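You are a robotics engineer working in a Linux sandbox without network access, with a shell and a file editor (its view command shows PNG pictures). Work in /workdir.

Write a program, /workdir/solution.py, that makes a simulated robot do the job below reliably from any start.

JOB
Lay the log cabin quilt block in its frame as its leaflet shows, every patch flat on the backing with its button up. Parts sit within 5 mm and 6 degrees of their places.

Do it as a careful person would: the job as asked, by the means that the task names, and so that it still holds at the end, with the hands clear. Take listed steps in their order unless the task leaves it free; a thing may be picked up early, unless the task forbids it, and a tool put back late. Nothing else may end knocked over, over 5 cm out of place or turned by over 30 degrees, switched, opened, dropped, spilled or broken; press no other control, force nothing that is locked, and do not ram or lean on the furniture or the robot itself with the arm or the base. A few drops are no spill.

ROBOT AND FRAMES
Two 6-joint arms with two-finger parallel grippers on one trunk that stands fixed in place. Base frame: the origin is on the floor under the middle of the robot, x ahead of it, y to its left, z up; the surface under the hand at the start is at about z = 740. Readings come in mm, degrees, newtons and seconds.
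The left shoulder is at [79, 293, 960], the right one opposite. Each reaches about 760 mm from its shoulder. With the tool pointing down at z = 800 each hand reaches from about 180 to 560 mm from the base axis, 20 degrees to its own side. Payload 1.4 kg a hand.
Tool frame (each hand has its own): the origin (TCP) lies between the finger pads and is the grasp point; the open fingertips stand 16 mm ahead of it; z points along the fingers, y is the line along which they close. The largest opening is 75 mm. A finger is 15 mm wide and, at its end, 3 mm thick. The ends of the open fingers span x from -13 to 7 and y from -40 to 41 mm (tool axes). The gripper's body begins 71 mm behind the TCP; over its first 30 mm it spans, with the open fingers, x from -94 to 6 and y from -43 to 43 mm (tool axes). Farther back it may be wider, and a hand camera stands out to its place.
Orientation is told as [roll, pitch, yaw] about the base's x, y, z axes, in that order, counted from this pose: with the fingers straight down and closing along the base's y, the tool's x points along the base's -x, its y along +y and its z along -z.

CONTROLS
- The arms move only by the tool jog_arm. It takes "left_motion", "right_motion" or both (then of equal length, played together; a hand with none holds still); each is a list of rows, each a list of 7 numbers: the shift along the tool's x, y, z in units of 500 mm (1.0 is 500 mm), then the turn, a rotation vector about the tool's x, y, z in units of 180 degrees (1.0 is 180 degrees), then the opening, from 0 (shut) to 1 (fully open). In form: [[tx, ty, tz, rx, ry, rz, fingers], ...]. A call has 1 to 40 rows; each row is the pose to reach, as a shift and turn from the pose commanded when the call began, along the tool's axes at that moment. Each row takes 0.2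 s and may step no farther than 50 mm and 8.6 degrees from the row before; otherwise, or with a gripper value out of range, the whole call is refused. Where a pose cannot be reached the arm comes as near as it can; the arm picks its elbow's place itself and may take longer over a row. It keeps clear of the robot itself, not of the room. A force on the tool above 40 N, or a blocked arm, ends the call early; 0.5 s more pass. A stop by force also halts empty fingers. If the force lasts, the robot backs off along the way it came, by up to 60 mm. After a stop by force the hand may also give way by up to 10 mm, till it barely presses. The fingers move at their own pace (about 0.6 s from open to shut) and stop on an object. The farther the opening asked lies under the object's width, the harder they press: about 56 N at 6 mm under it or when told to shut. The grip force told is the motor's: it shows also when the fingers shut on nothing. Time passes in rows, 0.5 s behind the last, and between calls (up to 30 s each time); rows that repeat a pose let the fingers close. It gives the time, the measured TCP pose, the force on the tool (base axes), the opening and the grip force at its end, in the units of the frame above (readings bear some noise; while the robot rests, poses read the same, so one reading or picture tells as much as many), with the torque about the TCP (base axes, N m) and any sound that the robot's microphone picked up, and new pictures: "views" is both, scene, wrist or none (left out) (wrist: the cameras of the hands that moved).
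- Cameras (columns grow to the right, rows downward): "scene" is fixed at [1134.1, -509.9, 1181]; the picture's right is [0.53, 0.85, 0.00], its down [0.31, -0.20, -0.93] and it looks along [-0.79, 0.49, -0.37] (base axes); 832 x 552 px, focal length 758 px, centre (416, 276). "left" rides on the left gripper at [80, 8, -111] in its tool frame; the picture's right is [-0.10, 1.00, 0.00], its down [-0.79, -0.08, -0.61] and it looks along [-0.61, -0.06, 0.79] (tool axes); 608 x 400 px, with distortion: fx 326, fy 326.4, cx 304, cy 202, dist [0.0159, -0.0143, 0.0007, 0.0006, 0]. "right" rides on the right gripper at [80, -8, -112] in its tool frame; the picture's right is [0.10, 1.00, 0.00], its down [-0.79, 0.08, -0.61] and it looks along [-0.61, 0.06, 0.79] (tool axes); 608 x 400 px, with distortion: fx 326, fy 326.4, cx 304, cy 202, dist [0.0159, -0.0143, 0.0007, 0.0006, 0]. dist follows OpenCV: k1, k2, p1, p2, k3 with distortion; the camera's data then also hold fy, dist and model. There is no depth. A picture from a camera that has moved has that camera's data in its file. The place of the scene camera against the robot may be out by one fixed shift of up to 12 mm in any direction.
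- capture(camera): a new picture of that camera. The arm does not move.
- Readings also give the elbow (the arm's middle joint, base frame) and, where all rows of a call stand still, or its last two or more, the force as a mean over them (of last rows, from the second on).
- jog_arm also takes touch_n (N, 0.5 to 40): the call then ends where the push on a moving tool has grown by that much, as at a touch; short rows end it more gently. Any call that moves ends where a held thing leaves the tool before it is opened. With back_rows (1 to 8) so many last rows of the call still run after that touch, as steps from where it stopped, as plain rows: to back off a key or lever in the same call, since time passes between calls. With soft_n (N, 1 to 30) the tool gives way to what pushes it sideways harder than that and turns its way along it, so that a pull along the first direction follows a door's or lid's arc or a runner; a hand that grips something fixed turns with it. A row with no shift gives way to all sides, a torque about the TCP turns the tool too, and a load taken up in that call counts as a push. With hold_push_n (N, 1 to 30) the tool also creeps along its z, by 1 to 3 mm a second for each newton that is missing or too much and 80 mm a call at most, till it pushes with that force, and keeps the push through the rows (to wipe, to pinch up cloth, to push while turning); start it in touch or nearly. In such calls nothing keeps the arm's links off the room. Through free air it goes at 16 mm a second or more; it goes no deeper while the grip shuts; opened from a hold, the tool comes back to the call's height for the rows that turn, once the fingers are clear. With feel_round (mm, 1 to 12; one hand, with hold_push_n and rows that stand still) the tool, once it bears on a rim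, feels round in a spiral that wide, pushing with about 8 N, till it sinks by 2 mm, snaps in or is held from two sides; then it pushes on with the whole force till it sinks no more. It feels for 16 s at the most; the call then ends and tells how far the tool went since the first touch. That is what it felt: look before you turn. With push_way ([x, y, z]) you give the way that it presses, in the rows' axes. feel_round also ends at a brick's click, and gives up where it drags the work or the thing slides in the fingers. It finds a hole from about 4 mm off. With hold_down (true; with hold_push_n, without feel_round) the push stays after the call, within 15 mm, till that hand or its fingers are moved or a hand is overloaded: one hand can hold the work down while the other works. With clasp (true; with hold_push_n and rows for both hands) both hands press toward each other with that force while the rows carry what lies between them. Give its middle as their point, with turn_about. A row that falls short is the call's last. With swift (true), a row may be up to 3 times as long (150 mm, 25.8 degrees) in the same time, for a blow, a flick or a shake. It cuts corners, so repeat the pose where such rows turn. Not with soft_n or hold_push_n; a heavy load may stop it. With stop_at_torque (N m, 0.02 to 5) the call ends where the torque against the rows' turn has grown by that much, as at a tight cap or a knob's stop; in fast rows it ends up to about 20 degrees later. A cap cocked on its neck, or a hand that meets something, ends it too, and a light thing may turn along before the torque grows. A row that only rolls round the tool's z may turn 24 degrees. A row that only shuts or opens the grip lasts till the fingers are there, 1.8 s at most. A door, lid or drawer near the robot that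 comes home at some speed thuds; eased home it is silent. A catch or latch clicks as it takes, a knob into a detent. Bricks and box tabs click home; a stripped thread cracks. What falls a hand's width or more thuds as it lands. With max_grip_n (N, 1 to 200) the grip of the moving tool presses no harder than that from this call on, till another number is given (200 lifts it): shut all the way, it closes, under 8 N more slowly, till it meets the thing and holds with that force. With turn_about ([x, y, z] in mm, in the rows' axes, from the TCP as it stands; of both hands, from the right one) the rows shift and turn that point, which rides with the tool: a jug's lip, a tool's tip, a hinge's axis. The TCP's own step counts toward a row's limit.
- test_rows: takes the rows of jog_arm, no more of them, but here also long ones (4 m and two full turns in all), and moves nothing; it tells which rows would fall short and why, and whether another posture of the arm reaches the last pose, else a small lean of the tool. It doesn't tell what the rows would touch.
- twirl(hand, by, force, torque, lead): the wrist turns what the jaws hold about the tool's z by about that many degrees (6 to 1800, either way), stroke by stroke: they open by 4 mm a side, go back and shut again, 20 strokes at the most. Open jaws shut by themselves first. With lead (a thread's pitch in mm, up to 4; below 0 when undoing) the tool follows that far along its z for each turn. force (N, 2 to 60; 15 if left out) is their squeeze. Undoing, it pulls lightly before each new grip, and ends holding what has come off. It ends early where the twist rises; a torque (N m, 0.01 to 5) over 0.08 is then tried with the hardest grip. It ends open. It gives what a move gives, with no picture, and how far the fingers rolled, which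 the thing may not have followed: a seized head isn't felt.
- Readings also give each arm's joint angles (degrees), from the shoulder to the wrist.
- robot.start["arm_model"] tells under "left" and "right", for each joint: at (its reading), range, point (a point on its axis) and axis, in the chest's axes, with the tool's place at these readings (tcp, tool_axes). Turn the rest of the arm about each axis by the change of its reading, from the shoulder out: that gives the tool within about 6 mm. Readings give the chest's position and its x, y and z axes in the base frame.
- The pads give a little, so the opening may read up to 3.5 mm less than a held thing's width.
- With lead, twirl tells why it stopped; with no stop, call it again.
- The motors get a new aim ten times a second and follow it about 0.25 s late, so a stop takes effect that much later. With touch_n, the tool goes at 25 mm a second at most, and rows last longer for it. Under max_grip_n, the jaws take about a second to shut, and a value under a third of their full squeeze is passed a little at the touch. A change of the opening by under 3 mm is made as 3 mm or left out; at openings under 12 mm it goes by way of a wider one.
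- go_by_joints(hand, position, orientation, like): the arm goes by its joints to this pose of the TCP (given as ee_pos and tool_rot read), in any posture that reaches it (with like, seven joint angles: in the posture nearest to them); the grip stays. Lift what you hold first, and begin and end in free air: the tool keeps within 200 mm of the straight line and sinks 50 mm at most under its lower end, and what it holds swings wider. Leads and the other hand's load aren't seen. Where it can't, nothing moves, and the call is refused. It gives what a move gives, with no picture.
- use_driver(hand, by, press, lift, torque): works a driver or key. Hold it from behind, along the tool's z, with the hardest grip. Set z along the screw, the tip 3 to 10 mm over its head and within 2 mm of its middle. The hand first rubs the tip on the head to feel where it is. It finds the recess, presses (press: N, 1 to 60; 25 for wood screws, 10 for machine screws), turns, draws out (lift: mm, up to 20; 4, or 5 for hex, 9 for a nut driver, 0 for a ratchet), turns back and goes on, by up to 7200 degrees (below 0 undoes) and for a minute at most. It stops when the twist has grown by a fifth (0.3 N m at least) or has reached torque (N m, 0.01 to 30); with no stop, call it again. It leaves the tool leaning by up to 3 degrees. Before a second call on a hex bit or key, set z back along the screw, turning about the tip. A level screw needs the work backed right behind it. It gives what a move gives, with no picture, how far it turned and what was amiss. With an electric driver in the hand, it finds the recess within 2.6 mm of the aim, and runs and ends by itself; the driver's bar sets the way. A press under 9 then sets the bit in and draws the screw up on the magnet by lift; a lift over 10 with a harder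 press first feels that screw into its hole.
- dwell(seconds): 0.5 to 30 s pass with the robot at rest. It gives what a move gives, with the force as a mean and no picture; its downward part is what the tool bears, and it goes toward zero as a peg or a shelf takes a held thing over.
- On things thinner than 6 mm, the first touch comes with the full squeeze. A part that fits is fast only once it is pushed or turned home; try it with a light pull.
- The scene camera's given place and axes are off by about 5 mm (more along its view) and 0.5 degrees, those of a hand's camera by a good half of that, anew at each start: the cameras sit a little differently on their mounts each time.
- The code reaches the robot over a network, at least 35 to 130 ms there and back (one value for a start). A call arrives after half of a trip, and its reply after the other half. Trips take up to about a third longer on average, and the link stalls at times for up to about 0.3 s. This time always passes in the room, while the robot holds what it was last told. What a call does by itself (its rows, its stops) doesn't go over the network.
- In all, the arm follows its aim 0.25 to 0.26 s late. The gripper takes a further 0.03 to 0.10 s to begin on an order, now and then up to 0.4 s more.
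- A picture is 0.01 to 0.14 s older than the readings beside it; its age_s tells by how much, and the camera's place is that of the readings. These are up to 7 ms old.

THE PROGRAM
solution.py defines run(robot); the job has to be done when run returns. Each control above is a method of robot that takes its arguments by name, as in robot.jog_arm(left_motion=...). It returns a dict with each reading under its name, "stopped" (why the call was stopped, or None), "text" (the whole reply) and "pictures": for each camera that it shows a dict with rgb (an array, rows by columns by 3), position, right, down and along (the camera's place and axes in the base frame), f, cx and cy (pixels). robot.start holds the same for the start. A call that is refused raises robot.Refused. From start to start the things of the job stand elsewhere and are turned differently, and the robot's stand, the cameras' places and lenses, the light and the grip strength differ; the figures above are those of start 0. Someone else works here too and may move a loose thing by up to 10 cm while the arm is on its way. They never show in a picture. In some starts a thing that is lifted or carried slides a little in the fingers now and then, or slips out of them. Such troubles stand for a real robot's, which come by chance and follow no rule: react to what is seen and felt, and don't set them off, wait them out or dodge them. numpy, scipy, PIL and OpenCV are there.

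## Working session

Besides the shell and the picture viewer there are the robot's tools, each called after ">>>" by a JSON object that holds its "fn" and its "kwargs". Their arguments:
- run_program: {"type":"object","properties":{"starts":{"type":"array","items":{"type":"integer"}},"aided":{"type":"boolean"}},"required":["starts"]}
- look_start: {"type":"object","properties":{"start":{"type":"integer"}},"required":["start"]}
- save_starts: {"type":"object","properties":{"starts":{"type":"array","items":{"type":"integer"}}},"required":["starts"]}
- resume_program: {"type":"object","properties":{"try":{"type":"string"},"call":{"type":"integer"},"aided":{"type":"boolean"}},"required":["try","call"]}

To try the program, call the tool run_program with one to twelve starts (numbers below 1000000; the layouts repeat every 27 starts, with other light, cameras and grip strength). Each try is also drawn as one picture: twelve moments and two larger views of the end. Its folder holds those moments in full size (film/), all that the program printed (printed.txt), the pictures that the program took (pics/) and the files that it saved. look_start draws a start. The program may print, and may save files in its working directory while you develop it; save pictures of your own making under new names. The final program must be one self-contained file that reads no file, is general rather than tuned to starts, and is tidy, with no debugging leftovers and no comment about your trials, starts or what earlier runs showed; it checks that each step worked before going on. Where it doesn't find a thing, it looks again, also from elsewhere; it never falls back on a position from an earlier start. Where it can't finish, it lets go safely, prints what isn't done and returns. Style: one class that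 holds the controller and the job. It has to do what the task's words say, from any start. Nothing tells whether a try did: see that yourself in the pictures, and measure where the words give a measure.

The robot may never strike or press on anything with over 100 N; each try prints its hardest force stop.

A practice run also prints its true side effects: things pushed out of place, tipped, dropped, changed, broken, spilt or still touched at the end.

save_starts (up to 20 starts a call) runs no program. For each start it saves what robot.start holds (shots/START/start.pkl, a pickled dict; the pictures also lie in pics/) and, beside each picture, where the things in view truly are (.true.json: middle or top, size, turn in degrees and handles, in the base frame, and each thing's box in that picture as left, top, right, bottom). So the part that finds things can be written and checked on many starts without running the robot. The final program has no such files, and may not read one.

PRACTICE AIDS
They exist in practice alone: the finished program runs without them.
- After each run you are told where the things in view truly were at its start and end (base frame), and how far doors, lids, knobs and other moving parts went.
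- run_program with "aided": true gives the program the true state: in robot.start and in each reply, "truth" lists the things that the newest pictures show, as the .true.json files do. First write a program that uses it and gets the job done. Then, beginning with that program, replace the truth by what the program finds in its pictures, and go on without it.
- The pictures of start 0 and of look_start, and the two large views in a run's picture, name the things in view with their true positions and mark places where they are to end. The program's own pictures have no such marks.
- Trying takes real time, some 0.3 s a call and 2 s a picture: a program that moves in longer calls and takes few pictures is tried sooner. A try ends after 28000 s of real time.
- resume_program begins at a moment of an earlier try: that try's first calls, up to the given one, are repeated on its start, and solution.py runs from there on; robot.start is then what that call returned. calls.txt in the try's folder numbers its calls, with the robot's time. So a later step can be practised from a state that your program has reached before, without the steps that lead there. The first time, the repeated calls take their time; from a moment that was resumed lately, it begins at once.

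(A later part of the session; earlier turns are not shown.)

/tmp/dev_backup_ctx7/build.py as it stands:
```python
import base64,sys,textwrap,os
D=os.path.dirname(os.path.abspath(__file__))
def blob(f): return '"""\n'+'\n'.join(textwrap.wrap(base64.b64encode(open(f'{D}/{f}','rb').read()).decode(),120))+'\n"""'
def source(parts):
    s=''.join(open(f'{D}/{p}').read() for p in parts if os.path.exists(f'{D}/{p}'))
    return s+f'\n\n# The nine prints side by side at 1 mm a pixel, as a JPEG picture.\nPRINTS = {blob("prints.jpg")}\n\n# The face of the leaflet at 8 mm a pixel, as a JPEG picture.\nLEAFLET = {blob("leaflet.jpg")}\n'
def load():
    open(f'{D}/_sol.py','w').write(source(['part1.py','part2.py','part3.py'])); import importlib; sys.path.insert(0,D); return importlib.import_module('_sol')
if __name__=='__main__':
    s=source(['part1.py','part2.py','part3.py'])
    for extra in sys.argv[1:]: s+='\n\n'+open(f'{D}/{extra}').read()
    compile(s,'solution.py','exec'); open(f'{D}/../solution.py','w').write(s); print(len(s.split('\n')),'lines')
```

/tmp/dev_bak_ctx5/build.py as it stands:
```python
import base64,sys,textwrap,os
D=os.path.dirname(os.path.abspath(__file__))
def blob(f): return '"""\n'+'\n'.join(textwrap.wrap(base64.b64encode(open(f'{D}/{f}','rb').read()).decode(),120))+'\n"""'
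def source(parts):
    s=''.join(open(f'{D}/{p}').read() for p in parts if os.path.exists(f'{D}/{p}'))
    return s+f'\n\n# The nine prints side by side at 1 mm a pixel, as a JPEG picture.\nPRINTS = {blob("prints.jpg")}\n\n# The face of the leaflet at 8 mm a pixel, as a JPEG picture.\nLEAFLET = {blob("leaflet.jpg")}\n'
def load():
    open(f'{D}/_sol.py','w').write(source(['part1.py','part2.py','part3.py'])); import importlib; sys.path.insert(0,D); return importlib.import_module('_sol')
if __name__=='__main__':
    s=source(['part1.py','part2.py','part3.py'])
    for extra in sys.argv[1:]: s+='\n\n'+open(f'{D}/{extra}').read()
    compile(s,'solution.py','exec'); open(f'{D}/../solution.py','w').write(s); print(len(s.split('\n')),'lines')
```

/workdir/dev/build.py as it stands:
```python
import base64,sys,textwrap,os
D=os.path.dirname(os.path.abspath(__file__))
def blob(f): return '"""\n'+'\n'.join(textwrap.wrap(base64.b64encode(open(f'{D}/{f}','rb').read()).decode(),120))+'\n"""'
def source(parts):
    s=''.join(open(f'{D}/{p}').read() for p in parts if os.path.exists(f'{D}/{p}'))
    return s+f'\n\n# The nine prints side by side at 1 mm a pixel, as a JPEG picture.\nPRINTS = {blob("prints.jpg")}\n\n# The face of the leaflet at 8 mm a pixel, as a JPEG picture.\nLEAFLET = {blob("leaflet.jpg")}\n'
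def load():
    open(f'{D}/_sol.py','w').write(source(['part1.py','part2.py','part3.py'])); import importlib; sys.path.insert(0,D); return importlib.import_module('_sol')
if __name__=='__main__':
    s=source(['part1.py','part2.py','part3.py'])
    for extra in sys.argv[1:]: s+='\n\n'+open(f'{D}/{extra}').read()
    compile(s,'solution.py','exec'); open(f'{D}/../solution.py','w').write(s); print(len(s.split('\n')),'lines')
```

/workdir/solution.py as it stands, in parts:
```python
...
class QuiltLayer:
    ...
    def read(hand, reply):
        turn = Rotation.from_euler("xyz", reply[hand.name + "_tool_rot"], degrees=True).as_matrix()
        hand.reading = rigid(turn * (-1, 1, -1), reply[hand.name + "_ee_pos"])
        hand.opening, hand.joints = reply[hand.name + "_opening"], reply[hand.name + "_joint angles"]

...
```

```bash
cd /workdir && sed -n 260,672p dev/part1.py
```

```text
            view.camera = self.corrected(hand, view.reading) @ hand.mount
            for outline in self.project(view, self.finger_outline(view.opening), hand.mount):
                closed = np.vstack([outline, (outline[-1, 0], len(rgb)), (outline[0, 0], len(rgb))])
                cv2.fillPoly(view.free, [np.int32(closed)], 0)
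            view.free[303:, 85:525] = 0
            view.free = cv2.erode(view.free, np.ones((7, 7), np.uint8))
            rgb /= hand.white
        view.rgb = rgb / (np.median(rgb[::4, ::4, 1][view.free[::4, ::4] > 0]) + 1)
        return view

    @staticmethod
    def finger_outline(opening):
        return FINGERS + np.array([-0.5, 0.5])[:, None, None] * (0, opening, 0)

    @staticmethod
    def project(view, points, camera=None):
        """The pixels at which the view shows these points."""
        local = carry(inv(view.camera if camera is None else camera), points)
        depth = np.maximum(local[..., 2], 1)
        x, y = local[..., 0] / depth, local[..., 1] / depth
        k1, k2, p1, p2 = view.dist[:4]
        square = np.minimum(x * x + y * y, 2)
        gain = 1 + square * (k1 + k2 * square) + 2 * np.clip(p1 * y + p2 * x, -0.1, 0.1)
        return np.stack([x * gain + p2 * square, y * gain + p1 * square], -1) * view.focal + view.centre

    @staticmethod
    def lookup(image, pixels):
        return cv2.remap(image, np.clip(pixels, -9, 9999).astype(np.float32), None, cv2.INTER_LINEAR)

    def sample(self, view, points, free=None):
        """The colours at a grid of points, and which of the points the view shows."""
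        pixels = self.project(view, points)
        seen = self.lookup((view.free if free is None else free) * np.uint8(255), pixels) > 250
        return self.lookup(view.rgb, pixels), seen.astype(np.float32)

    def without(self, view, hidden, margin=2.0):
        """The view's free pixels less the outlines of these (patch, pose) pairs."""
        free = view.free.copy()
        for patch, pose in hidden:
            half_x, half_y = patch.half + margin, WIDTH / 2 + margin
            box = carry(pose, np.vstack([corners(half_x, half_y), corners(half_x, half_y, -THICK)]))
            if carry(inv(view.camera), box)[:, 2].min() > 20:
                cv2.fillConvexPoly(free, cv2.convexHull(np.int32(self.project(view, box))), 0)
        return free

    def edge_offsets(self, field, pixels, normals, radius):
        """How far along each normal the field falls most steeply, and how steeply."""
        steps = np.arange(-radius - 1, radius + 1.01, 0.25)
        profile = self.lookup(field, pixels[:, None] + steps[:, None] * normals[:, None])
        fall = -cv2.GaussianBlur(np.gradient(profile, 0.25, axis=1), (9, 1), 2)[:, 3:-3]
        best = fall.argmax(1)
        return steps[3:-3][best], fall.max(1) * (best > 0) * (best < fall.shape[1] - 1)

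    def calibrate(self, hand, views):
        """Find the camera's colour cast from the table, and its true place on the gripper from the fingers."""
        ground = carry(planar(420, -70, TABLE), lattice(220, 220, 8))
        colours = [self.lookup(view.raw, self.project(view, ground))[self.sample(view, ground)[1] > 0]
                   for view in views]
        white = np.median(np.vstack(colours), 0)
        hand.white = np.float32(white / white[1])
        fields = [-np.log(blur(view.raw.max(2).astype(np.float32), 0.8) + 10) for view in views]
        share, nudges = np.linspace(0.12, 0.88, 8)[:, None], [twist(step) for step in np.eye(6) * 0.01]
        spread, change = np.array([2, 2, 3, 0.25, 0.25, 0.25]), np.zeros(6)
        for radius in (22, 14, 8, 5, 3, 3, 3):
            mount, rows, misses = hand.mount @ twist(change), [], []
            for view, field in zip(views, fields):
                outline = self.finger_outline(view.opening)
                points = (outline[:, :-1, None] * (1 - share) + outline[:, 1:, None] * share).reshape(-1, 3)
                along = np.diff(self.project(view, outline, mount), axis=1) * np.array([-1, 1])[:, None, None]
                normals = np.repeat((along[..., ::-1] * (1, -1) / norm(along, axis=2, keepdims=True)), 8, 1)
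                normals, pixels = normals.reshape(-1, 2), self.project(view, points, mount)
                miss, fall = self.edge_offsets(field, pixels, normals, radius)
                slopes = [((self.project(view, points, mount @ nudge) - pixels) * normals).sum(1) for nudge in nudges]
                rows.append(np.column_stack(slopes)[fall > 0.08] / 0.01)
                misses.append(miss[fall > 0.08])
            rows, misses, step = np.vstack(rows), np.concatenate(misses), np.zeros(6)
            for _ in range(6):
                weighed = rows.T / np.hypot(1, (misses - rows @ step) / 0.7) / len(views)
                step = np.linalg.solve(weighed @ rows + np.diag(spread ** -2), weighed @ misses - change / spread ** 2)
            change += step
        hand.mount = hand.mount @ twist(change)

    # ---- Measuring poses

    @staticmethod
    def appearance(patch, eye, alone):
        """How the patch looks from eye, drawn in the plane of its top, and which of that drawing can be trusted."""
        margin = 14
        points = lattice(patch.length / 2 + margin, PITCH / 2 + margin)[..., :2]
        slant = (points - eye[:2]) / max(eye[2], 30)
        count = 3 + int(3 * min(norm(eye[:2]) / max(eye[2], 30), 3))
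        layers = [np.minimum(*np.moveaxis((patch.half, WIDTH / 2) - abs(points + slant * depth), -1, 0))
                  for depth in (0, *np.linspace(1, THICK - 0.7, count))]
        solid = np.max(layers[1:], 0) - 0.15
        top = np.minimum(layers[0], solid)
        button = np.max([radius - norm(points - slant * height, axis=2) for height, radius in BUTTON], 0)
        image = np.ones(points.shape[:2] + (3,))
        face = cv2.copyMakeBorder(patch.print, *[margin] * 4, cv2.BORDER_REPLICATE)
        for depth, colour in ((solid, patch.print.mean((0, 1)) * 0.7), (top, face),
                              (button, 0.85 * patch.print[15, patch.length // 2])):
            image += np.clip(depth + 0.5, 0, 1)[..., None] * (colour - image)
        if patch.length > PITCH:
            area = solid > -4 if alone else top > 1
        elif alone:
            area = (solid > -4) & ((top > 0) | (solid < 1.5))
        else:
            area = (top > 0) | ((top > -2.5) & (solid < top + 0.3))
        return np.float32(image), np.float32(area), np.float32(button < -1.5)

    @staticmethod
    def pattern(patch, image, seen, sigma):
        """What is compared of a patch. The squares show little print, so their hue counts, free of all shade."""
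        if patch.length > PITCH:
            return contrast(image, seen, sigma)
        own, hue = (colour / (colour.sum(-1, keepdims=True) + 1e-3) - 1 / 3
                    for colour in (np.median(patch.print, (0, 1)), image))
        likeness = (hue @ own - norm(np.cross(hue, own), axis=2)) / (own @ own)
        likeness = np.float32(np.clip(likeness, 0, 1.3))[..., None].repeat(3, 2)
        return (blur(likeness, sigma, seen) - blur(likeness, 4, seen)) * seen[..., None]

    def print_evidence(self, view, item, coarseness):
        """The slopes and misses that tell how the patch must move for its print to match the picture."""
        patch, eye = item.thing, carry(inv(item.pose), view.camera[:3, 3])
        model, area, plain = self.appearance(patch, eye, item.alone and patch.length == PITCH)
        points = lattice(area.shape[1] / 2, area.shape[0] / 2)
        image, seen = self.sample(view, carry(item.pose, points), item.free)
        seen *= area * plain
        inner = cv2.erode(seen, np.ones((3, 3), np.uint8)) > 0
        item.share, item.score = seen.sum() / (area * plain).sum(), 0.0
        if inner.sum() < 60:
            return np.zeros((0, 6)), np.zeros(0)
        sigma, pixel = 0.4 * coarseness + 0.3, norm(eye) / view.focal[0]
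        found = self.pattern(patch, image, seen, sigma)
        wanted = self.pattern(patch, model, seen, np.hypot(sigma, 0.9 * pixel))
        agree, power = (found * wanted).sum(), (wanted ** 2).sum()
        tint = norm(chroma(image[inner].mean(0)) - chroma(model[inner].mean(0)))
        doubt = tint - 0.2 if patch.length > PITCH else 0.7 - agree / power
        item.score = agree / np.sqrt(power * (found ** 2).sum() + 1e-9) - max(0, doubt)
        gain, rays = max(agree / power, 0.3), (points[inner] - eye)[:, None]
        down, right = (-gain * slope[inner] for slope in np.gradient(wanted, axis=(0, 1)))
        shifts = np.dstack([right, down, -(right * rays[..., 0] + down * rays[..., 1]) / rays[..., 2]])
        slopes = np.dstack([shifts, np.radians(np.cross(points[inner][:, None], shifts))])
        misses = (found - gain * wanted)[inner]
        size = (misses ** 2).mean(1, keepdims=True)
        weights = 1 / np.sqrt(15 * (size + 2 * size.mean()) / 3 + 1e-6)
        return (slopes * weights[..., None]).reshape(-1, 6), (misses * weights).ravel()

    def rim_evidence(self, view, item, coarseness):
        """The slopes and misses that tell how the frame must move for its rim to match the picture."""
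        eye, points, outs, sides = carry(inv(item.pose), view.camera[:3, 3]), [], [], []
        for side in range(4):
            turn = planar(yaw=90 * side)
            for half, sign, foot in ((RIM_OUT, 1, -BACKING), (RIM_IN, -1, 0)):
                wall_shows = sign * (eye @ turn[:3, 0] - half) > 0
                along = np.arange(6 - half, half - 5, 4.0)
                points += [carry(turn, (half, y, foot if wall_shows else RIM_TOP)) for y in along]
                outs += [sign * turn[:3, 0]] * len(along)
                sides += [side % 2] * len(along)
        points, outs, sides = np.array(points), np.array(outs), np.array(sides)
        pixels = self.project(view, carry(item.pose, points))
        flow = np.dstack([self.project(view, carry(item.pose, points + step)) - pixels for step in np.eye(3)])
        along = np.einsum("nij,nj->ni", flow, np.cross((0, 0, 1), outs))
        normals = along[:, ::-1] * (1, -1) / (norm(along, axis=1, keepdims=True) + 1e-9)
        normals *= np.sign(np.einsum("ni,nij,nj->n", normals, flow, outs))[:, None]
        radius = max(2.5, 3 * coarseness)
        ends = pixels[:, None] + np.array([-radius - 1, 0, radius + 1])[:, None] * normals[:, None]
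        shown = self.lookup(item.free * np.uint8(255), ends).min(1) > 250
        # Hue alone tells the rim's outline from the shade on its walls; the plain colours then place it exactly.
        red, _, blue = np.moveaxis(view.rgb, -1, 0)
        field = np.minimum((red - blue) / (red + blue + 0.05), 0.3) if coarseness > 1.5 else red - 1.25 * blue
        misses, fall = self.edge_offsets(field, pixels, normals, radius)
        used = shown & (fall > (0.02 if coarseness > 1.5 else 0.03))
        close = used & (abs(misses) < 2)
        item.share = min(1.0, min((close & (sides == side)).sum() for side in (0, 1)) / 24)
        item.score = close.sum() / max(shown.sum(), 1)
        shifts = np.einsum("ni,nij->nj", normals, flow)
        weights = used / np.hypot(1.5, misses * 2 / coarseness)
        return np.hstack([shifts, np.radians(np.cross(points, shifts))]) * weights[:, None], misses * weights

    def vagueness(self, view, item):
        """The least doubt about an item's pose, a column for each cause; that of its distance lies along the sight."""
        eye = carry(inv(item.pose), view.camera[:3, 3])
        vague = np.diag(item.thing.blur) * max(1, norm(eye) / (300 if item.thing is self.frame else 170)) ** 2
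        vague[:3, 2] = vague[2, 2] * eye / norm(eye)
        return vague

    def fit(self, view, items, schedule):
        """Adjust the items' poses together with the hand's height and lean; gives the latter's change and doubt."""
        hand, size = view.hand, 3 + 6 * len(items)
        tool = view.camera @ inv(hand.mount)
        steps, change = self.error_steps(hand, tool), np.zeros(3)
        trial = Record(**vars(view))
        for coarseness in schedule:
            matrix, vector = np.zeros((size, size)), np.zeros(size)
            matrix[:3, :3] = inv(hand.doubt)
            vector[:3] = -matrix[:3, :3] @ change
            for index, item in enumerate(items):
                evidence = self.rim_evidence if item.thing is self.frame else self.print_evidence
                slopes, misses = evidence(trial, item, coarseness)
                vague = self.vagueness(view, item)
                damping = inv(np.eye(6) + slopes.T @ slopes @ vague @ vague.T)
                own, link = slice(3 + 6 * index, 9 + 6 * index), np.zeros((6, size))
                link[:, own] = np.eye(6)
                if item.thing is not hand.load:
                    swing = np.radians(np.cross(steps[3:].T, item.pose[:3, 3] - tool[:3, 3])).T
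                    link[:3, :3] = -item.pose[:3, :3].T @ (steps[:3] + swing)
                    link[3:, :3] = -item.pose[:3, :3].T @ steps[3:]
                matrix += link.T @ damping @ slopes.T @ slopes @ link
                vector += link.T @ damping @ slopes.T @ misses
                matrix[own, own] += np.diag(item.spread ** -2)
                vector[own] -= untwist(inv(item.prior) @ item.pose) / item.spread ** 2
            step = np.linalg.solve(matrix, vector)
            change += step[:3]
            trial.camera = twist_about(tool[:3, 3], steps @ change) @ view.camera
            for item, move in zip(items, step[3:].reshape(-1, 6)):
                item.pose = item.pose @ twist(move)
        for item in items:
            item.in_camera = inv(trial.camera) @ item.pose
        return change, inv(matrix)[:3, :3]

    @staticmethod
    def make_item(thing, pose, free, alone=True, spread=FLAT):
        """A thing to be fitted to the free pixels of a view; alone means that no other patch lies against it."""
        return Record(thing=thing, pose=pose, prior=pose, free=free, alone=alone, spread=np.array(spread, float),
                      score=0.0, share=0.0)

    @staticmethod
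    def best_of(items):
        return max(filter(None, items), key=lambda item: item.score * item.share ** 0.3, default=None)

    # ---- Finding things

    def match_patch(self, view, patch, guess, free, reach, steps, alone=True):
        """The score and pose of the patch's best match within reach mm and so many steps of turn from the guess."""
        model, area, _ = self.appearance(patch, carry(inv(guess), view.camera[:3, 3]), alone)
        turns = np.arange(-steps, steps + 1) * 250 / patch.length
        return self.match(view, guess, free, model, area, partial(self.pattern, patch), reach, turns)

    def match_block(self, view, free, reach):
        """The score and pose at which the colours of the frame and of the patches in it match the view best."""
        def colours(image, seen, sigma):
            return chroma(blur(image, 2 * sigma, seen)) * seen[..., None]

        guess, half = raised(self.frame.pose, THICK), 104
        eye, points = carry(inv(guess), view.camera[:3, 3]), lattice(half, half)[..., :2]
        top, inside, outside = (abs(points + (points - eye[:2]) * depth / eye[2]).max(2)
                                for depth in (THICK - RIM_TOP, THICK, THICK + BACKING))
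        model = np.ones((2 * half, 2 * half, 3), np.float32)
        model[np.minimum(top, outside) < RIM_OUT] = WOOD
        model[np.maximum(top, inside) < RIM_IN] = LINEN
        for patch in self.in_frame():
            outline = np.int32(self.footprint(patch, patch.in_frame) + half)
            cv2.fillConvexPoly(model, outline, patch.print.mean((0, 1)).tolist())
        area = np.float32(np.minimum(top, outside) < RIM_OUT + 8)
        score, pose = self.match(view, guess, free, model, area, colours, reach, np.arange(-3, 4) * reach / 15)
        return score, raised(pose, -THICK)

    def match(self, view, guess, free, model, area, describe, reach, turns):
        """Slide and turn a drawing over the view, comparing what describe makes of both; gives score and pose."""
        wanted = describe(model, area, 1.3)
        power = (wanted ** 2).sum(2)
        best = (0.0, guess)
        half_x, half_y = area.shape[1] / 2 + reach, area.shape[0] / 2 + reach
        pad = int(half_x * np.sin(np.radians(turns[-1])) + 1)
        image, seen = self.sample(view, carry(guess, lattice(half_x + pad, half_y + pad)), free)
        if seen.sum() < 0.25 * area.sum():
            return best
        found = np.dstack([describe(image, seen, 1.0), seen])
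        detour = 0.03 * (lattice(reach + 0.5, reach + 0.5) ** 2).sum(2) / reach ** 2
        for turn in turns:
            rotation = cv2.getRotationMatrix2D((half_x + pad - 0.5, half_y + pad - 0.5), turn, 1)
            turned = cv2.warpAffine(found, rotation - [[0, 0, pad]] * 2, (int(2 * half_x), int(2 * half_y)))
            pattern, shown = np.ascontiguousarray(turned[..., :3]), np.ascontiguousarray(turned[..., 3])
            agree, energy, visible = (cv2.matchTemplate(*pair, cv2.TM_CCORR) for pair in (
                (pattern, wanted), ((pattern ** 2).sum(2), area), (shown, power)))
            scores = agree / np.sqrt(abs(energy * visible) + 1) * np.clip(visible / power.sum(), 0, 1) ** 0.1
            scores = scores * (visible > 0.2 * power.sum()) - detour
            scores = cv2.resize(scores, None, fx=3, fy=3, interpolation=cv2.INTER_CUBIC)
            y, x = (np.array(np.unravel_index(scores.argmax(), scores.shape)) - 1) / 3 - reach
            if scores.max() > best[0]:
                best = (scores.max(), guess @ planar(yaw=turn) @ planar(x, y))
        return best

    def overhead(self, view, z):
        """The ground about the camera's aim seen from above at 3 mm a pixel: place, colour, pattern and cover."""
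        aim = view.camera[:3, 3] + view.camera[:3, 2] * 170
        half = 3 * int(np.clip(1.3 * (view.camera[2, 3] - z), 210, 360) / 3)
        points = carry(planar(aim[0], aim[1], z), lattice(half, half))
        image, seen = self.sample(view, points)
        energy = (contrast(image, seen, 0.8, 2) ** 2).mean(2)
        image, energy, seen = (cv2.resize(layer, None, fx=1 / 3, fy=1 / 3, interpolation=cv2.INTER_AREA)
                               for layer in (image, energy, seen))
        return Record(points=points[1::3, 1::3], image=image, energy=energy, seen=np.float32(seen > 0.99))

    @staticmethod
    def box_peaks(ground, likeness, shape, turns, count):
        """The best poses for a shape, which gives the inside and the surroundings for points in its own axes."""
        scores = []
        for turn in turns:
            kernels = shape(carry(planar(yaw=-turn), lattice(145.5, 145.5, 3)))
            x, y, width, height = cv2.boundingRect(np.uint8(kernels[1]))
            (like, shown), (near, around) = (
                [cv2.filter2D(layer, -1, np.float32(kernel[y:y + height, x:x + width] / kernel.sum()),
                              borderType=cv2.BORDER_CONSTANT) for layer in (likeness * ground.seen, ground.seen)]
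                for kernel in kernels)
            scores.append((like / (shown + 0.15) - near / (around + 0.15)) * (shown > 0.25))
        best, which, peaks = np.max(scores, 0), np.argmax(scores, 0), []
        least = max(0.12, 0.5 * best.max())
        for _ in range(count):
            row, column = np.unravel_index(best.argmax(), best.shape)
            if best[row, column] > least:
                peaks.append(planar(*ground.points[row, column], turns[which[row, column]]))
            cv2.circle(best, (int(column), int(row)), 12, 0, -1)
        return peaks

    def patch_guesses(self, ground, patch):
        """Places where there is patterned cloth of the patch's colour."""
        def shape(points):
            outside = np.maximum(abs(points[..., 0]) - patch.half, abs(points[..., 1]) - WIDTH / 2)
            return outside < 0, (outside > 6) & (outside < 14)

        shades = chroma(blur(patch.print[2:-2, 2:-2], 4)).reshape(-1, 3)
        colour = shades.mean(0)
        scatter = 1.5 * np.cov(shades.T) + np.eye(3) * (0.07 + 0.2 * norm(colour)) ** 2
        off = chroma(blur(ground.image, 1.3, ground.seen)) - colour
        tint = np.exp(-(off @ inv(scatter) * off).sum(2) / 2)
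        pattern = np.clip(np.sqrt(blur(ground.energy, 0.6)) / 0.035 - 0.35 + 2.5 * norm(colour), 0, 1)
        turns = np.arange(0, patch.period, max(12, 1350 // patch.length))
        peaks = self.box_peaks(ground, np.float32(tint * pattern), shape, turns, 3)
        return [level(peak, TABLE + THICK) for peak in peaks]

    def frame_guesses(self, ground):
        """Places where there is a square ring of wood."""
        def shape(points):
            off = abs(abs(points[..., :2]).max(2) - (RIM_IN + RIM_OUT) / 2)
            return off < 6, (off > 14) & (off < 20)

        tint = norm(chroma(ground.image) - chroma(WOOD / WOOD[0]), axis=2) / 0.25
        peaks = self.box_peaks(ground, np.float32(np.exp(-tint ** 2 / 2)), shape, np.arange(0, 90, 4), 2)
        return [level(peak, TABLE + BACKING) for peak in peaks]

    def confirm(self, view, item):
        """Fit one item by itself; gives it back if the picture bears it out."""
        change, _ = self.fit(view, [item], (4, 3, 2, 1.5, 1, 1) if item.thing is self.frame else (3, 2, 1, 1))
        item.prior, item.pose = level(item.pose, item.prior[2, 3]), view.camera @ item.in_camera
        plausible = change @ inv(view.hand.doubt + np.diag([4, 1, 1])) @ change < 16
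        return item if item.score > 0.68 and item.share > 0.25 and plausible else None

    def search_patch(self, view, patch, free, guesses, reach=14, spread=FLAT):
        """The patch, if it lies near one of the guesses with its button in view; its print may face either way."""
        def alone(pose):
            return self.floor_under(pose) == TABLE

        def best_match(poses, reach, steps):
            return max((self.match_patch(view, patch, pose @ planar(yaw=flip), free, reach, steps, alone(pose))
                        for pose in poses for flip in range(0, 360, patch.period)),
                       key=lambda match: match[0], default=(0, None))

        score, pose = best_match(guesses, reach, 6)
        if score < 0.35:
            return None
        item = self.make_item(patch, pose, free, alone(pose), spread)
        item.prior = self.laid_flat(pose)
        self.confirm(view, item)
        # A repeating print also fits a period off; with turn and scale known, outline and button decide.
        item.pose = best_match([item.pose], max(14, patch.length // 2), 0)[1]
        item.prior = level(item.pose, item.prior[2, 3])
        button_shows = self.sample(view, carry(item.pose, lattice(8, 8, 4)), free)[1].mean() > 0.7
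        return item if button_shows and self.confirm(view, item) and item.share > 0.55 else None

    def search_askew(self, view, patch, free, guesses):
        """The patch, if it lies near one of the guesses but on top of something or leaning on it."""
        def leaning(guess, height, roll, pitch):
            eye = carry(inv(guess), view.camera[:3, 3])
            return guess @ twist(np.r_[eye * height / eye[2], roll, pitch, 0])

        slope = np.degrees(np.arctan(1.3 * THICK / patch.length))
        leans = [(7, 24, 0), (7, 0, slope)] + [(THICK, 0, 2 * slope)] * (patch.length > PITCH)
        leans += [(height, -roll, -pitch) for height, roll, pitch in leans] + [(0, 0, 0), (THICK, 0, 0)]
        return self.best_of(self.search_patch(view, patch, free, [leaning(guess, *lean)], 16, ASKEW)
                            for guess in guesses for lean in leans)

    def leaflet_scores(self, view, spots, cell):
        """How well the leaflet's face, drawn in cells this large, matches at these places and angles of its middle."""
        face = cv2.resize(self.leaflet_face, (416 // cell, 304 // cell), interpolation=cv2.INTER_AREA)
        flat = lattice(*(np.array(face.shape[::-1]) / 2)) * (416 / face.shape[1], 304 / face.shape[0], 0)
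        turns = Rotation.from_euler("xyz", spots[:, 3:], degrees=True).as_matrix()
        points = spots[:, None, :3] + flat.reshape(-1, 3) @ turns.transpose(0, 2, 1)
        soft = Record(**{**vars(view), "rgb": np.log(blur(view.rgb.mean(2), 0.3 * cell) + 0.1)})
        grey, seen = (layer.reshape(-1, *face.shape) for layer in self.sample(soft, points))
        sums = 0
        for axis, both in ((1, seen[:, 1:] * seen[:, :-1]), (2, seen[:, :, 1:] * seen[:, :, :-1])):
            found, wanted = (np.diff(image, axis=axis).clip(-0.22, 0.22) * both for image in (grey, np.log([face])))
            sums = sums + np.sum([found * wanted, found ** 2, wanted ** 2], axis=(2, 3))
        return sums[0] / np.sqrt((sums[1] + 0.02) * (sums[2] + 0.02)) * seen.mean((1, 2)) ** 0.3

    def search_leaflet(self, view):
        """The score of the leaflet's best match in this view, and the pose of its face; it may stand on things."""
        x, y, yaw = np.mgrid[200:1001:28, -550:651:28, 0:360:12].reshape(3, -1)
        upright = np.array([0, 0, TABLE + BOARD_MIDDLE[2], LEAFLET_SLOPE, 0, 0])
        spots = upright + np.column_stack([x, y, 0 * x, 0 * x, 0 * x, yaw])
        to_camera = (view.camera[:2, 3] - spots[:, :2]) @ (1, 1j)
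        spots = spots[(to_camera * np.exp(-1j * np.radians(yaw))).imag < 0]
        scores = np.concatenate([self.leaflet_scores(view, part, 32) for part in np.array_split(spots, 8)])
        spots = spots[np.argsort(-scores)[:300]]
        rounds = [(12, 16, 100), (10, 16, 40), (8, 16, 20)] + [(spread, 8, 15) for spread in np.geomspace(8, 1.5, 12)]
        for spread, cell, keep in rounds:
            jitter = self.chance.normal(size=(8,) + spots.shape) * (1, 1, 0.8, 0.2, 0.2, 0.4) * spread
            spots = np.vstack([spots, *(spots + jitter)])
            spots[:, 2:5] = upright[2:5] + np.clip(spots[:, 2:5] - upright[2:5], (0, -5, -5), (30, 5, 5))
            scores = self.leaflet_scores(view, spots, cell)
            spots = spots[np.argsort(-scores)[:keep]]
        return scores.max(), rigid(Rotation.from_euler("xyz", spots[0, 3:], degrees=True).as_matrix(), spots[0, :3])
```

```bash
cd /workdir && python dev/build.py && awk 'length>120{print FILENAME": "FNR": "length}' solution.py; grep -n -i -E "open\(|pickle|truth|debug|trial|start [0-9]|layout|TODO" solution.py | grep -v '^[0-9]*:[A-Za-z0-9+/=]\{100,\}$' | head; (python -m pyflakes solution.py 2>&1 || true) | head; python - <<'E'
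import ast,re
s=open('/workdir/solution.py').read(); t=ast.parse(s)
names=[n.name for n in ast.walk(t) if isinstance(n,ast.FunctionDef)]
consts=[x.id for n in t.body if isinstance(n,ast.Assign) for y in n.targets for x in ast.walk(y) if isinstance(x,ast.Name)]
print('unused:',[n for n in names+consts if len(re.findall(r'\b'+n+r'\b',s))<2])
print('classes:',[n.name for n in ast.walk(t) if isinstance(n,ast.ClassDef)])
E
cp solution.py dev/solution_038.py
```

```text
1774 lines
451:        trial = Record(**vars(view))
458:                slopes, misses = evidence(trial, item, coarseness)
473:            trial.camera = twist_about(tool[:3, 3], steps @ change) @ view.camera
477:            item.in_camera = inv(trial.camera) @ item.pose
python3.13: No module named pyflakes
unused: ['__init__']
classes: ['QuiltLayer']
```

```bash
cd /workdir && sed -i 's/\btrial\b/moved/g' dev/part1.py && grep -n "\bmoved\b" dev/part1.py && python dev/build.py && cp solution.py dev/solution_038.py && md5sum solution.py
```

```text
451:        moved = Record(**vars(view))
458:                slopes, misses = evidence(moved, item, coarseness)
473:            moved.camera = twist_about(tool[:3, 3], steps @ change) @ view.camera
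477:            item.in_camera = inv(moved.camera) @ item.pose
1774 lines
76d8f55e24dde776556a305c831c968c  solution.py
```

>>> {"fn": "run_program", "kwargs": {"starts": [4000,4001,4002,4003,4004,4005,4006,4007,4008,4009,4010,4011]}}

```text
start 4000: the program ran to its end; ended at 827 s after 352 calls; force stops 0; side effects: none; picture: runs/038_start4000/film.png
truly, at the start (base frame, mm): quilt block frame middle [740.0, 128.0, 749.0], turned 69.0 degrees; square patch middle [529.0, -17.0, 753.0], turned 97.0 degrees; square patch middle [362.0, 137.0, 753.0], turned -66.0 degrees; strip patch middle [365.0, 224.0, 753.0], turned 13.0 degrees; strip patch middle [313.0, 59.0, 753.0], turned -10.0 degrees; strip patch middle [473.0, 137.0, 753.0], turned -7.0 degrees; strip patch middle [724.0, -93.0, 753.0], turned 58.0 degrees; strip patch middle [433.0, 17.0, 753.0], turned 97.0 degrees; strip patch middle [377.0, -154.0, 753.0], turned -6.0 degrees; strip patch middle [539.0, 136.0, 753.0], turned 176.0 degrees; quilt block leaflet middle [595.0, 374.0, 873.0], turned 0.0 degrees
truly, at the end (base frame, mm): quilt block frame middle [511.0, -124.0, 749.0], turned 72.0 degrees; square patch middle [511.0, -124.0, 761.0], turned -18.0 degrees; square patch middle [483.0, -115.0, 761.0], turned -108.0 degrees; strip patch middle [505.0, -91.0, 761.0], turned 72.0 degrees; strip patch middle [543.0, -119.0, 761.0], turned -18.0 degrees; strip patch middle [502.0, -152.0, 761.0], turned 72.0 degrees; strip patch middle [454.0, -106.0, 761.0], turned -18.0 degrees; strip patch middle [514.0, -62.0, 761.0], turned 72.0 degrees; strip patch middle [572.0, -128.0, 761.0], turned 162.0 degrees; strip patch middle [492.0, -182.0, 761.0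], turned 72.0 degrees; quilt block leaflet middle [595.0, 374.0, 873.0], turned 0.0 degrees
Trying again: the red patch is out of this grip's reach.
The block is laid.

start 4001: the program ran to its end; ended at 709 s after 307 calls; force stops 0; side effects: none; picture: runs/038_start4001/film.png
truly, at the start (base frame, mm): quilt block frame middle [707.0, 114.0, 749.0], turned 12.0 degrees; square patch middle [433.0, -54.0, 753.0], turned 101.0 degrees; square patch middle [266.0, 216.0, 753.0], turned -173.0 degrees; strip patch middle [344.0, -64.0, 753.0], turned -57.0 degrees; strip patch middle [264.0, 80.0, 753.0], turned -175.0 degrees; strip patch middle [364.0, 197.0, 753.0], turned 66.0 degrees; strip patch middle [303.0, -149.0, 753.0], turned 122.0 degrees; strip patch middle [363.0, 63.0, 753.0], turned 5.0 degrees; strip patch middle [556.0, -95.0, 753.0], turned 50.0 degrees; strip patch middle [513.0, 103.0, 753.0], turned 135.0 degrees; quilt block leaflet middle [496.0, 376.0, 873.0], turned -2.0 degrees
truly, at the end (base frame, mm): quilt block frame middle [415.0, 54.0, 749.0], turned 12.0 degrees; square patch middle [415.0, 54.0, 761.0], turned -78.0 degrees; square patch middle [409.0, 83.0, 761.0], turned -78.0 degrees; strip patch middle [441.0, 75.0, 761.0], turned -168.0 degrees; strip patch middle [436.0, 28.0, 761.0], turned 102.0 degrees; strip patch middle [386.0, 48.0, 761.0], turned -168.0 degrees; strip patch middle [403.0, 113.0, 761.0], turned 102.0 degrees; strip patch middle [470.0, 82.0, 761.0], turned 12.0 degrees; strip patch middle [443.0, -1.0, 761.0], turned 102.0 degrees; strip patch middle [357.0, 41.0, 761.0], turned -168.0 degrees; quilt block leaflet middle [496.0, 376.0, 873.0], turned -2.0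 degrees
The block is laid.

start 4002: the program ran to its end; ended at 767 s after 315 calls; force stops 0; side effects: none; picture: runs/038_start4002/film.png
truly, at the start (base frame, mm): quilt block frame middle [679.0, 65.0, 749.0], turned -160.0 degrees; square patch middle [522.0, -67.0, 753.0], turned 65.0 degrees; square patch middle [436.0, -77.0, 753.0], turned -70.0 degrees; strip patch middle [338.0, -82.0, 753.0], turned -36.0 degrees; strip patch middle [506.0, -153.0, 753.0], turned 16.0 degrees; strip patch middle [342.0, 113.0, 753.0], turned -4.0 degrees; strip patch middle [255.0, 147.0, 753.0], turned 53.0 degrees; strip patch middle [405.0, 12.0, 753.0], turned -102.0 degrees; strip patch middle [450.0, 141.0, 753.0], turned 2.0 degrees; strip patch middle [518.0, 117.0, 753.0], turned 9.0 degrees; quilt block leaflet middle [574.0, 328.0, 873.0], turned -1.0 degrees
truly, at the end (base frame, mm): quilt block frame middle [504.0, -196.0, 749.0], turned -161.0 degrees; square patch middle [505.0, -195.0, 761.0], turned 19.0 degrees; square patch middle [495.0, -167.0, 761.0], turned 109.0 degrees; strip patch middle [528.0, -172.0, 761.0], turned 19.0 degrees; strip patch middle [528.0, -219.0, 761.0], turned -71.0 degrees; strip patch middle [477.0, -204.0, 761.0], turned 19.0 degrees; strip patch middle [486.0, -138.0, 761.0], turned -71.0 degrees; strip patch middle [557.0, -161.0, 761.0], turned -161.0 degrees; strip patch middle [539.0, -247.0, 761.0], turned -71.0 degrees; strip patch middle [447.0, -215.0, 761.0], turned -161.0 degrees; quilt block leaflet middle [574.0, 328.0, 873.0], turned -1.0 degrees
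The block is laid.

start 4003: the program ran to its end; ended at 657 s after 281 calls; force stops 0; side effects: none; picture: runs/038_start4003/film.png
truly, at the start (base frame, mm): quilt block frame middle [690.0, -59.0, 749.0], turned 177.0 degrees; square patch middle [546.0, -64.0, 753.0], turned 144.0 degrees; square patch middle [297.0, -189.0, 753.0], turned 166.0 degrees; strip patch middle [427.0, -37.0, 753.0], turned -113.0 degrees; strip patch middle [375.0, 89.0, 753.0], turned 173.0 degrees; strip patch middle [295.0, 66.0, 753.0], turned -15.0 degrees; strip patch middle [395.0, -297.0, 753.0], turned -71.0 degrees; strip patch middle [538.0, -176.0, 753.0], turned -152.0 degrees; strip patch middle [453.0, 78.0, 753.0], turned -2.0 degrees; strip patch middle [528.0, 49.0, 753.0], turned -3.0 degrees; quilt block leaflet middle [560.0, 258.0, 873.0], turned 1.0 degrees
truly, at the end (base frame, mm): quilt block frame middle [417.0, -136.0, 749.0], turned -169.0 degrees; square patch middle [417.0, -135.0, 761.0], turned -169.0 degrees; square patch middle [388.0, -141.0, 761.0], turned -79.0 degrees; strip patch middle [396.0, -109.0, 761.0], turned 101.0 degrees; strip patch middle [443.0, -115.0, 761.0], turned -169.0 degrees; strip patch middle [422.0, -164.0, 761.0], turned 101.0 degrees; strip patch middle [358.0, -146.0, 761.0], turned 11.0 degrees; strip patch middle [390.0, -79.0, 761.0], turned -79.0 degrees; strip patch middle [473.0, -109.0, 761.0], turned 11.0 degrees; strip patch middle [427.0, -194.0, 761.0], turned -79.0 degrees; quilt block leaflet middle [560.0, 258.0, 873.0], turned 1.0 degrees
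Trying again: the pink patch was not where expected.
The block is laid.

start 4004: the program ran to its end; ended at 576 s after 243 calls; force stops 0; side effects: none; picture: runs/038_start4004/film.png
truly, at the start (base frame, mm): quilt block frame middle [624.0, 65.0, 749.0], turned 14.0 degrees; square patch middle [190.0, -106.0, 753.0], turned 161.0 degrees; square patch middle [232.0, 254.0, 753.0], turned 109.0 degrees; strip patch middle [234.0, -204.0, 753.0], turned 135.0 degrees; strip patch middle [224.0, 70.0, 753.0], turned 80.0 degrees; strip patch middle [568.0, -145.0, 753.0], turned -64.0 degrees; strip patch middle [305.0, 152.0, 753.0], turned -10.0 degrees; strip patch middle [347.0, 12.0, 753.0], turned 7.0 degrees; strip patch middle [416.0, -225.0, 753.0], turned 103.0 degrees; strip patch middle [430.0, 77.0, 753.0], turned 24.0 degrees; quilt block leaflet middle [575.0, 292.0, 873.0], turned 0.0 degrees
truly, at the end (base frame, mm): quilt block frame middle [362.0, -34.0, 749.0], turned 16.0 degrees; square patch middle [363.0, -33.0, 761.0], turned -164.0 degrees; square patch middle [355.0, -5.0, 761.0], turned -164.0 degrees; strip patch middle [387.0, -11.0, 761.0], turned -164.0 degrees; strip patch middle [385.0, -57.0, 761.0], turned 106.0 degrees; strip patch middle [334.0, -41.0, 761.0], turned -164.0 degrees; strip patch middle [347.0, 25.0, 761.0], turned -74.0 degrees; strip patch middle [416.0, -2.0, 761.0], turned 15.0 degrees; strip patch middle [393.0, -86.0, 761.0], turned 106.0 degrees; strip patch middle [305.0, -49.0, 761.0], turned -164.0 degrees; quilt block leaflet middle [575.0, 292.0, 873.0], turned 0.0 degrees
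The block is laid.

start 4005: the program ran to its end; ended at 790 s after 344 calls; force stops 0; side effects: none; picture: runs/038_start4005/film.png
truly, at the start (base frame, mm): quilt block frame middle [677.0, 82.0, 749.0], turned -94.0 degrees; square patch middle [293.0, 72.0, 753.0], turned -171.0 degrees; square patch middle [364.0, 110.0, 753.0], turned 5.0 degrees; strip patch middle [522.0, 202.0, 753.0], turned -71.0 degrees; strip patch middle [306.0, 228.0, 753.0], turned 6.0 degrees; strip patch middle [259.0, 334.0, 753.0], turned -131.0 degrees; strip patch middle [634.0, -159.0, 753.0], turned 98.0 degrees; strip patch middle [368.0, -17.0, 753.0], turned 0.0 degrees; strip patch middle [479.0, 4.0, 753.0], turned -129.0 degrees; strip patch middle [383.0, -135.0, 753.0], turned 69.0 degrees; quilt block leaflet middle [529.0, 381.0, 873.0], turned 0.0 degrees
truly, at the end (base frame, mm): quilt block frame middle [425.0, 45.0, 749.0], turned -93.0 degrees; square patch middle [425.0, 46.0, 761.0], turned -93.0 degrees; square patch middle [427.0, 75.0, 761.0], turned 87.0 degrees; strip patch middle [456.0, 59.0, 761.0], turned -3.0 degrees; strip patch middle [438.0, 15.0, 761.0], turned -93.0 degrees; strip patch middle [396.0, 47.0, 761.0], turned 177.0 degrees; strip patch middle [429.0, 105.0, 761.0], turned -93.0 degrees; strip patch middle [486.0, 57.0, 761.0], turned 177.0 degrees; strip patch middle [437.0, -16.0, 761.0], turned 87.0 degrees; strip patch middle [366.0, 48.0, 761.0], turned 177.0 degrees; quilt block leaflet middle [529.0, 381.0, 873.0], turned 0.0 degrees
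The block is laid.

start 4006: the program ran to its end; ended at 790 s after 339 calls; force stops 0; side effects: none; picture: runs/038_start4006/film.png
truly, at the start (base frame, mm): quilt block frame middle [639.0, 107.0, 749.0], turned 90.0 degrees; square patch middle [431.0, 226.0, 753.0], turned 130.0 degrees; square patch middle [439.0, -154.0, 753.0], turned -95.0 degrees; strip patch middle [391.0, 105.0, 753.0], turned 10.0 degrees; strip patch middle [280.0, 128.0, 753.0], turned -25.0 degrees; strip patch middle [303.0, -146.0, 753.0], turned 172.0 degrees; strip patch middle [556.0, -79.0, 753.0], turned 67.0 degrees; strip patch middle [310.0, 3.0, 753.0], turned -128.0 degrees; strip patch middle [237.0, 328.0, 753.0], turned -171.0 degrees; strip patch middle [459.0, 73.0, 753.0], turned -166.0 degrees; quilt block leaflet middle [532.0, 373.0, 873.0], turned 0.0 degrees
truly, at the end (base frame, mm): quilt block frame middle [386.0, 50.0, 749.0], turned 92.0 degrees; square patch middle [386.0, 50.0, 761.0], turned -179.0 degrees; square patch middle [385.0, 80.0, 761.0], turned -89.0 degrees; strip patch middle [415.0, 66.0, 761.0], turned 1.0 degrees; strip patch middle [402.0, 21.0, 761.0], turned 91.0 degrees; strip patch middle [356.0, 50.0, 761.0], turned 2.0 degrees; strip patch middle [385.0, 110.0, 761.0], turned 92.0 degrees; strip patch middle [445.0, 67.0, 761.0], turned 1.0 degrees; strip patch middle [403.0, -9.0, 761.0], turned -88.0 degrees; strip patch middle [326.0, 49.0, 761.0], turned -179.0 degrees; quilt block leaflet middle [532.0, 373.0, 873.0], turned 0.0 degrees
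Trying again: the frame was not where expected.
The block is laid.

start 4007: the program ran to its end; ended at 611 s after 266 calls; force stops 0; side effects: none; picture: runs/038_start4007/film.png
truly, at the start (base frame, mm): quilt block frame middle [709.0, -20.0, 749.0], turned 111.0 degrees; square patch middle [683.0, 152.0, 753.0], turned 153.0 degrees; square patch middle [304.0, -172.0, 753.0], turned -132.0 degrees; strip patch middle [344.0, -33.0, 753.0], turned -127.0 degrees; strip patch middle [416.0, -187.0, 753.0], turned 89.0 degrees; strip patch middle [325.0, 62.0, 753.0], turned 65.0 degrees; strip patch middle [515.0, 19.0, 753.0], turned -64.0 degrees; strip patch middle [428.0, 3.0, 753.0], turned -3.0 degrees; strip patch middle [319.0, 197.0, 753.0], turned -33.0 degrees; strip patch middle [472.0, 113.0, 753.0], turned -96.0 degrees; quilt block leaflet middle [629.0, 294.0, 873.0], turned 3.0 degrees
truly, at the end (base frame, mm): quilt block frame middle [448.0, -193.0, 749.0], turned 124.0 degrees; square patch middle [448.0, -193.0, 761.0], turned -56.0 degrees; square patch middle [432.0, -168.0, 761.0], turned 124.0 degrees; strip patch middle [464.0, -164.0, 761.0], turned -146.0 degrees; strip patch middle [477.0, -209.0, 761.0], turned 124.0 degrees; strip patch middle [424.0, -209.0, 761.0], turned 34.0 degrees; strip patch middle [416.0, -143.0, 761.0], turned -56.0 degrees; strip patch middle [489.0, -146.0, 761.0], turned 34.0 degrees; strip patch middle [495.0, -233.0, 761.0], turned -56.0 degrees; strip patch middle [398.0, -226.0, 761.0], turned 34.0 degrees; quilt block leaflet middle [629.0, 294.0, 873.0], turned 3.0 degrees
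The block is laid.

start 4008: the program ran to its end; ended at 653 s after 283 calls; force stops 0; side effects: none; picture: runs/038_start4008/film.png
truly, at the start (base frame, mm): quilt block frame middle [640.0, -143.0, 749.0], turned 2.0 degrees; square patch middle [304.0, -153.0, 753.0], turned -69.0 degrees; square patch middle [270.0, 113.0, 753.0], turned 171.0 degrees; strip patch middle [478.0, -217.0, 753.0], turned -98.0 degrees; strip patch middle [332.0, 44.0, 753.0], turned -110.0 degrees; strip patch middle [434.0, 59.0, 753.0], turned -110.0 degrees; strip patch middle [441.0, -72.0, 753.0], turned 4.0 degrees; strip patch middle [286.0, -89.0, 753.0], turned -101.0 degrees; strip patch middle [666.0, 45.0, 753.0], turned -34.0 degrees; strip patch middle [535.0, 63.0, 753.0], turned 8.0 degrees; quilt block leaflet middle [552.0, 274.0, 873.0], turned 0.0 degrees
truly, at the end (base frame, mm): quilt block frame middle [387.0, -279.0, 749.0], turned 2.0 degrees; square patch middle [387.0, -279.0, 761.0], turned -178.0 degrees; square patch middle [386.0, -249.0, 761.0], turned -178.0 degrees; strip patch middle [416.0, -263.0, 761.0], turned -178.0 degrees; strip patch middle [403.0, -308.0, 761.0], turned -88.0 degrees; strip patch middle [358.0, -279.0, 761.0], turned 2.0 degrees; strip patch middle [386.0, -218.0, 761.0], turned 92.0 degrees; strip patch middle [447.0, -261.0, 761.0], turned -178.0 degrees; strip patch middle [405.0, -338.0, 761.0], turned -88.0 degrees; strip patch middle [327.0, -282.0, 761.0], turned -178.0 degrees; quilt block leaflet middle [552.0, 274.0, 873.0], turned 0.0 degrees
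The block is laid.

start 4009: the program ran to its end; ended at 639 s after 273 calls; force stops 0; side effects: none; picture: runs/038_start4009/film.png
truly, at the start (base frame, mm): quilt block frame middle [665.0, -5.0, 749.0], turned -15.0 degrees; square patch middle [503.0, -195.0, 753.0], turned 141.0 degrees; square patch middle [419.0, -100.0, 753.0], turned 65.0 degrees; strip patch middle [636.0, -190.0, 753.0], turned 116.0 degrees; strip patch middle [338.0, 173.0, 753.0], turned -174.0 degrees; strip patch middle [289.0, -9.0, 753.0], turned 167.0 degrees; strip patch middle [284.0, -178.0, 753.0], turned 59.0 degrees; strip patch middle [270.0, 206.0, 753.0], turned -176.0 degrees; strip patch middle [417.0, 18.0, 753.0], turned -31.0 degrees; strip patch middle [502.0, -10.0, 753.0], turned 5.0 degrees; quilt block leaflet middle [594.0, 271.0, 873.0], turned -1.0 degrees
truly, at the end (base frame, mm): quilt block frame middle [488.0, -264.0, 749.0], turned -15.0 degrees; square patch middle [489.0, -264.0, 761.0], turned -15.0 degrees; square patch middle [461.0, -256.0, 761.0], turned 165.0 degrees; strip patch middle [482.0, -231.0, 761.0], turned 75.0 degrees; strip patch middle [521.0, -257.0, 761.0], turned -15.0 degrees; strip patch middle [481.0, -292.0, 761.0], turned -105.0 degrees; strip patch middle [431.0, -248.0, 761.0], turned -15.0 degrees; strip patch middle [489.0, -202.0, 761.0], turned 75.0 degrees; strip patch middle [551.0, -264.0, 761.0], turned -15.0 degrees; strip patch middle [473.0, -321.0, 761.0], turned 75.0 degrees; quilt block leaflet middle [594.0, 271.0, 873.0], turned -1.0 degrees
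The block is laid.

start 4010: the program ran to its end; ended at 671 s after 299 calls; force stops 0; side effects: none; picture: runs/038_start4010/film.png
truly, at the start (base frame, mm): quilt block frame middle [747.0, -150.0, 749.0], turned -63.0 degrees; square patch middle [531.0, -172.0, 753.0], turned -15.0 degrees; square patch middle [423.0, -121.0, 753.0], turned -49.0 degrees; strip patch middle [309.0, -32.0, 753.0], turned -104.0 degrees; strip patch middle [495.0, -265.0, 753.0], turned -21.0 degrees; strip patch middle [399.0, -29.0, 753.0], turned -4.0 degrees; strip patch middle [365.0, -250.0, 753.0], turned -27.0 degrees; strip patch middle [625.0, -349.0, 753.0], turned 82.0 degrees; strip patch middle [513.0, -76.0, 753.0], turned -6.0 degrees; strip patch middle [574.0, -45.0, 753.0], turned -2.0 degrees
truly, at the end (base frame, mm): quilt block frame middle [382.0, -299.0, 749.0], turned -65.0 degrees; square patch middle [382.0, -299.0, 761.0], turned 25.0 degrees; square patch middle [370.0, -272.0, 761.0], turned -65.0 degrees; strip patch middle [403.0, -273.0, 761.0], turned -155.0 degrees; strip patch middle [408.0, -319.0, 761.0], turned -65.0 degrees; strip patch middle [356.0, -312.0, 761.0], turned 25.0 degrees; strip patch middle [357.0, -245.0, 761.0], turned -65.0 degrees; strip patch middle [430.0, -259.0, 761.0], turned 25.0 degrees; strip patch middle [422.0, -346.0, 761.0], turned -65.0 degrees; strip patch middle [328.0, -324.0, 761.0], turned -155.0 degrees
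Trying again: the frame is out of this grip's reach.
The block is laid.

start 4011: the program ran to its end; ended at 718 s after 296 calls; force stops 0; side effects: none; picture: runs/038_start4011/film.png
truly, at the start (base frame, mm): quilt block frame middle [578.0, -105.0, 749.0], turned 99.0 degrees; square patch middle [547.0, 31.0, 753.0], turned 164.0 degrees; square patch middle [465.0, 105.0, 753.0], turned 123.0 degrees; strip patch middle [180.0, 152.0, 753.0], turned -123.0 degrees; strip patch middle [284.0, -123.0, 753.0], turned 162.0 degrees; strip patch middle [199.0, 23.0, 753.0], turned -137.0 degrees; strip patch middle [370.0, -99.0, 753.0], turned 26.0 degrees; strip patch middle [294.0, -14.0, 753.0], turned 1.0 degrees; strip patch middle [343.0, 64.0, 753.0], turned 1.0 degrees; strip patch middle [339.0, -208.0, 753.0], turned -83.0 degrees; quilt block leaflet middle [491.0, 270.0, 873.0], turned 1.0 degrees
truly, at the end (base frame, mm): quilt block frame middle [362.0, -264.0, 749.0], turned 99.0 degrees; square patch middle [361.0, -264.0, 761.0], turned 99.0 degrees; square patch middle [356.0, -235.0, 761.0], turned 9.0 degrees; strip patch middle [388.0, -245.0, 761.0], turned -171.0 degrees; strip patch middle [380.0, -291.0, 761.0], turned 99.0 degrees; strip patch middle [332.0, -268.0, 761.0], turned -171.0 degrees; strip patch middle [352.0, -205.0, 761.0], turned -81.0 degrees; strip patch middle [418.0, -239.0, 761.0], turned 9.0 degrees; strip patch middle [386.0, -320.0, 761.0], turned 99.0 degrees; strip patch middle [302.0, -273.0, 761.0], turned -171.0 degrees; quilt block leaflet middle [491.0, 270.0, 873.0], turned 1.0 degrees
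The block is laid.
```

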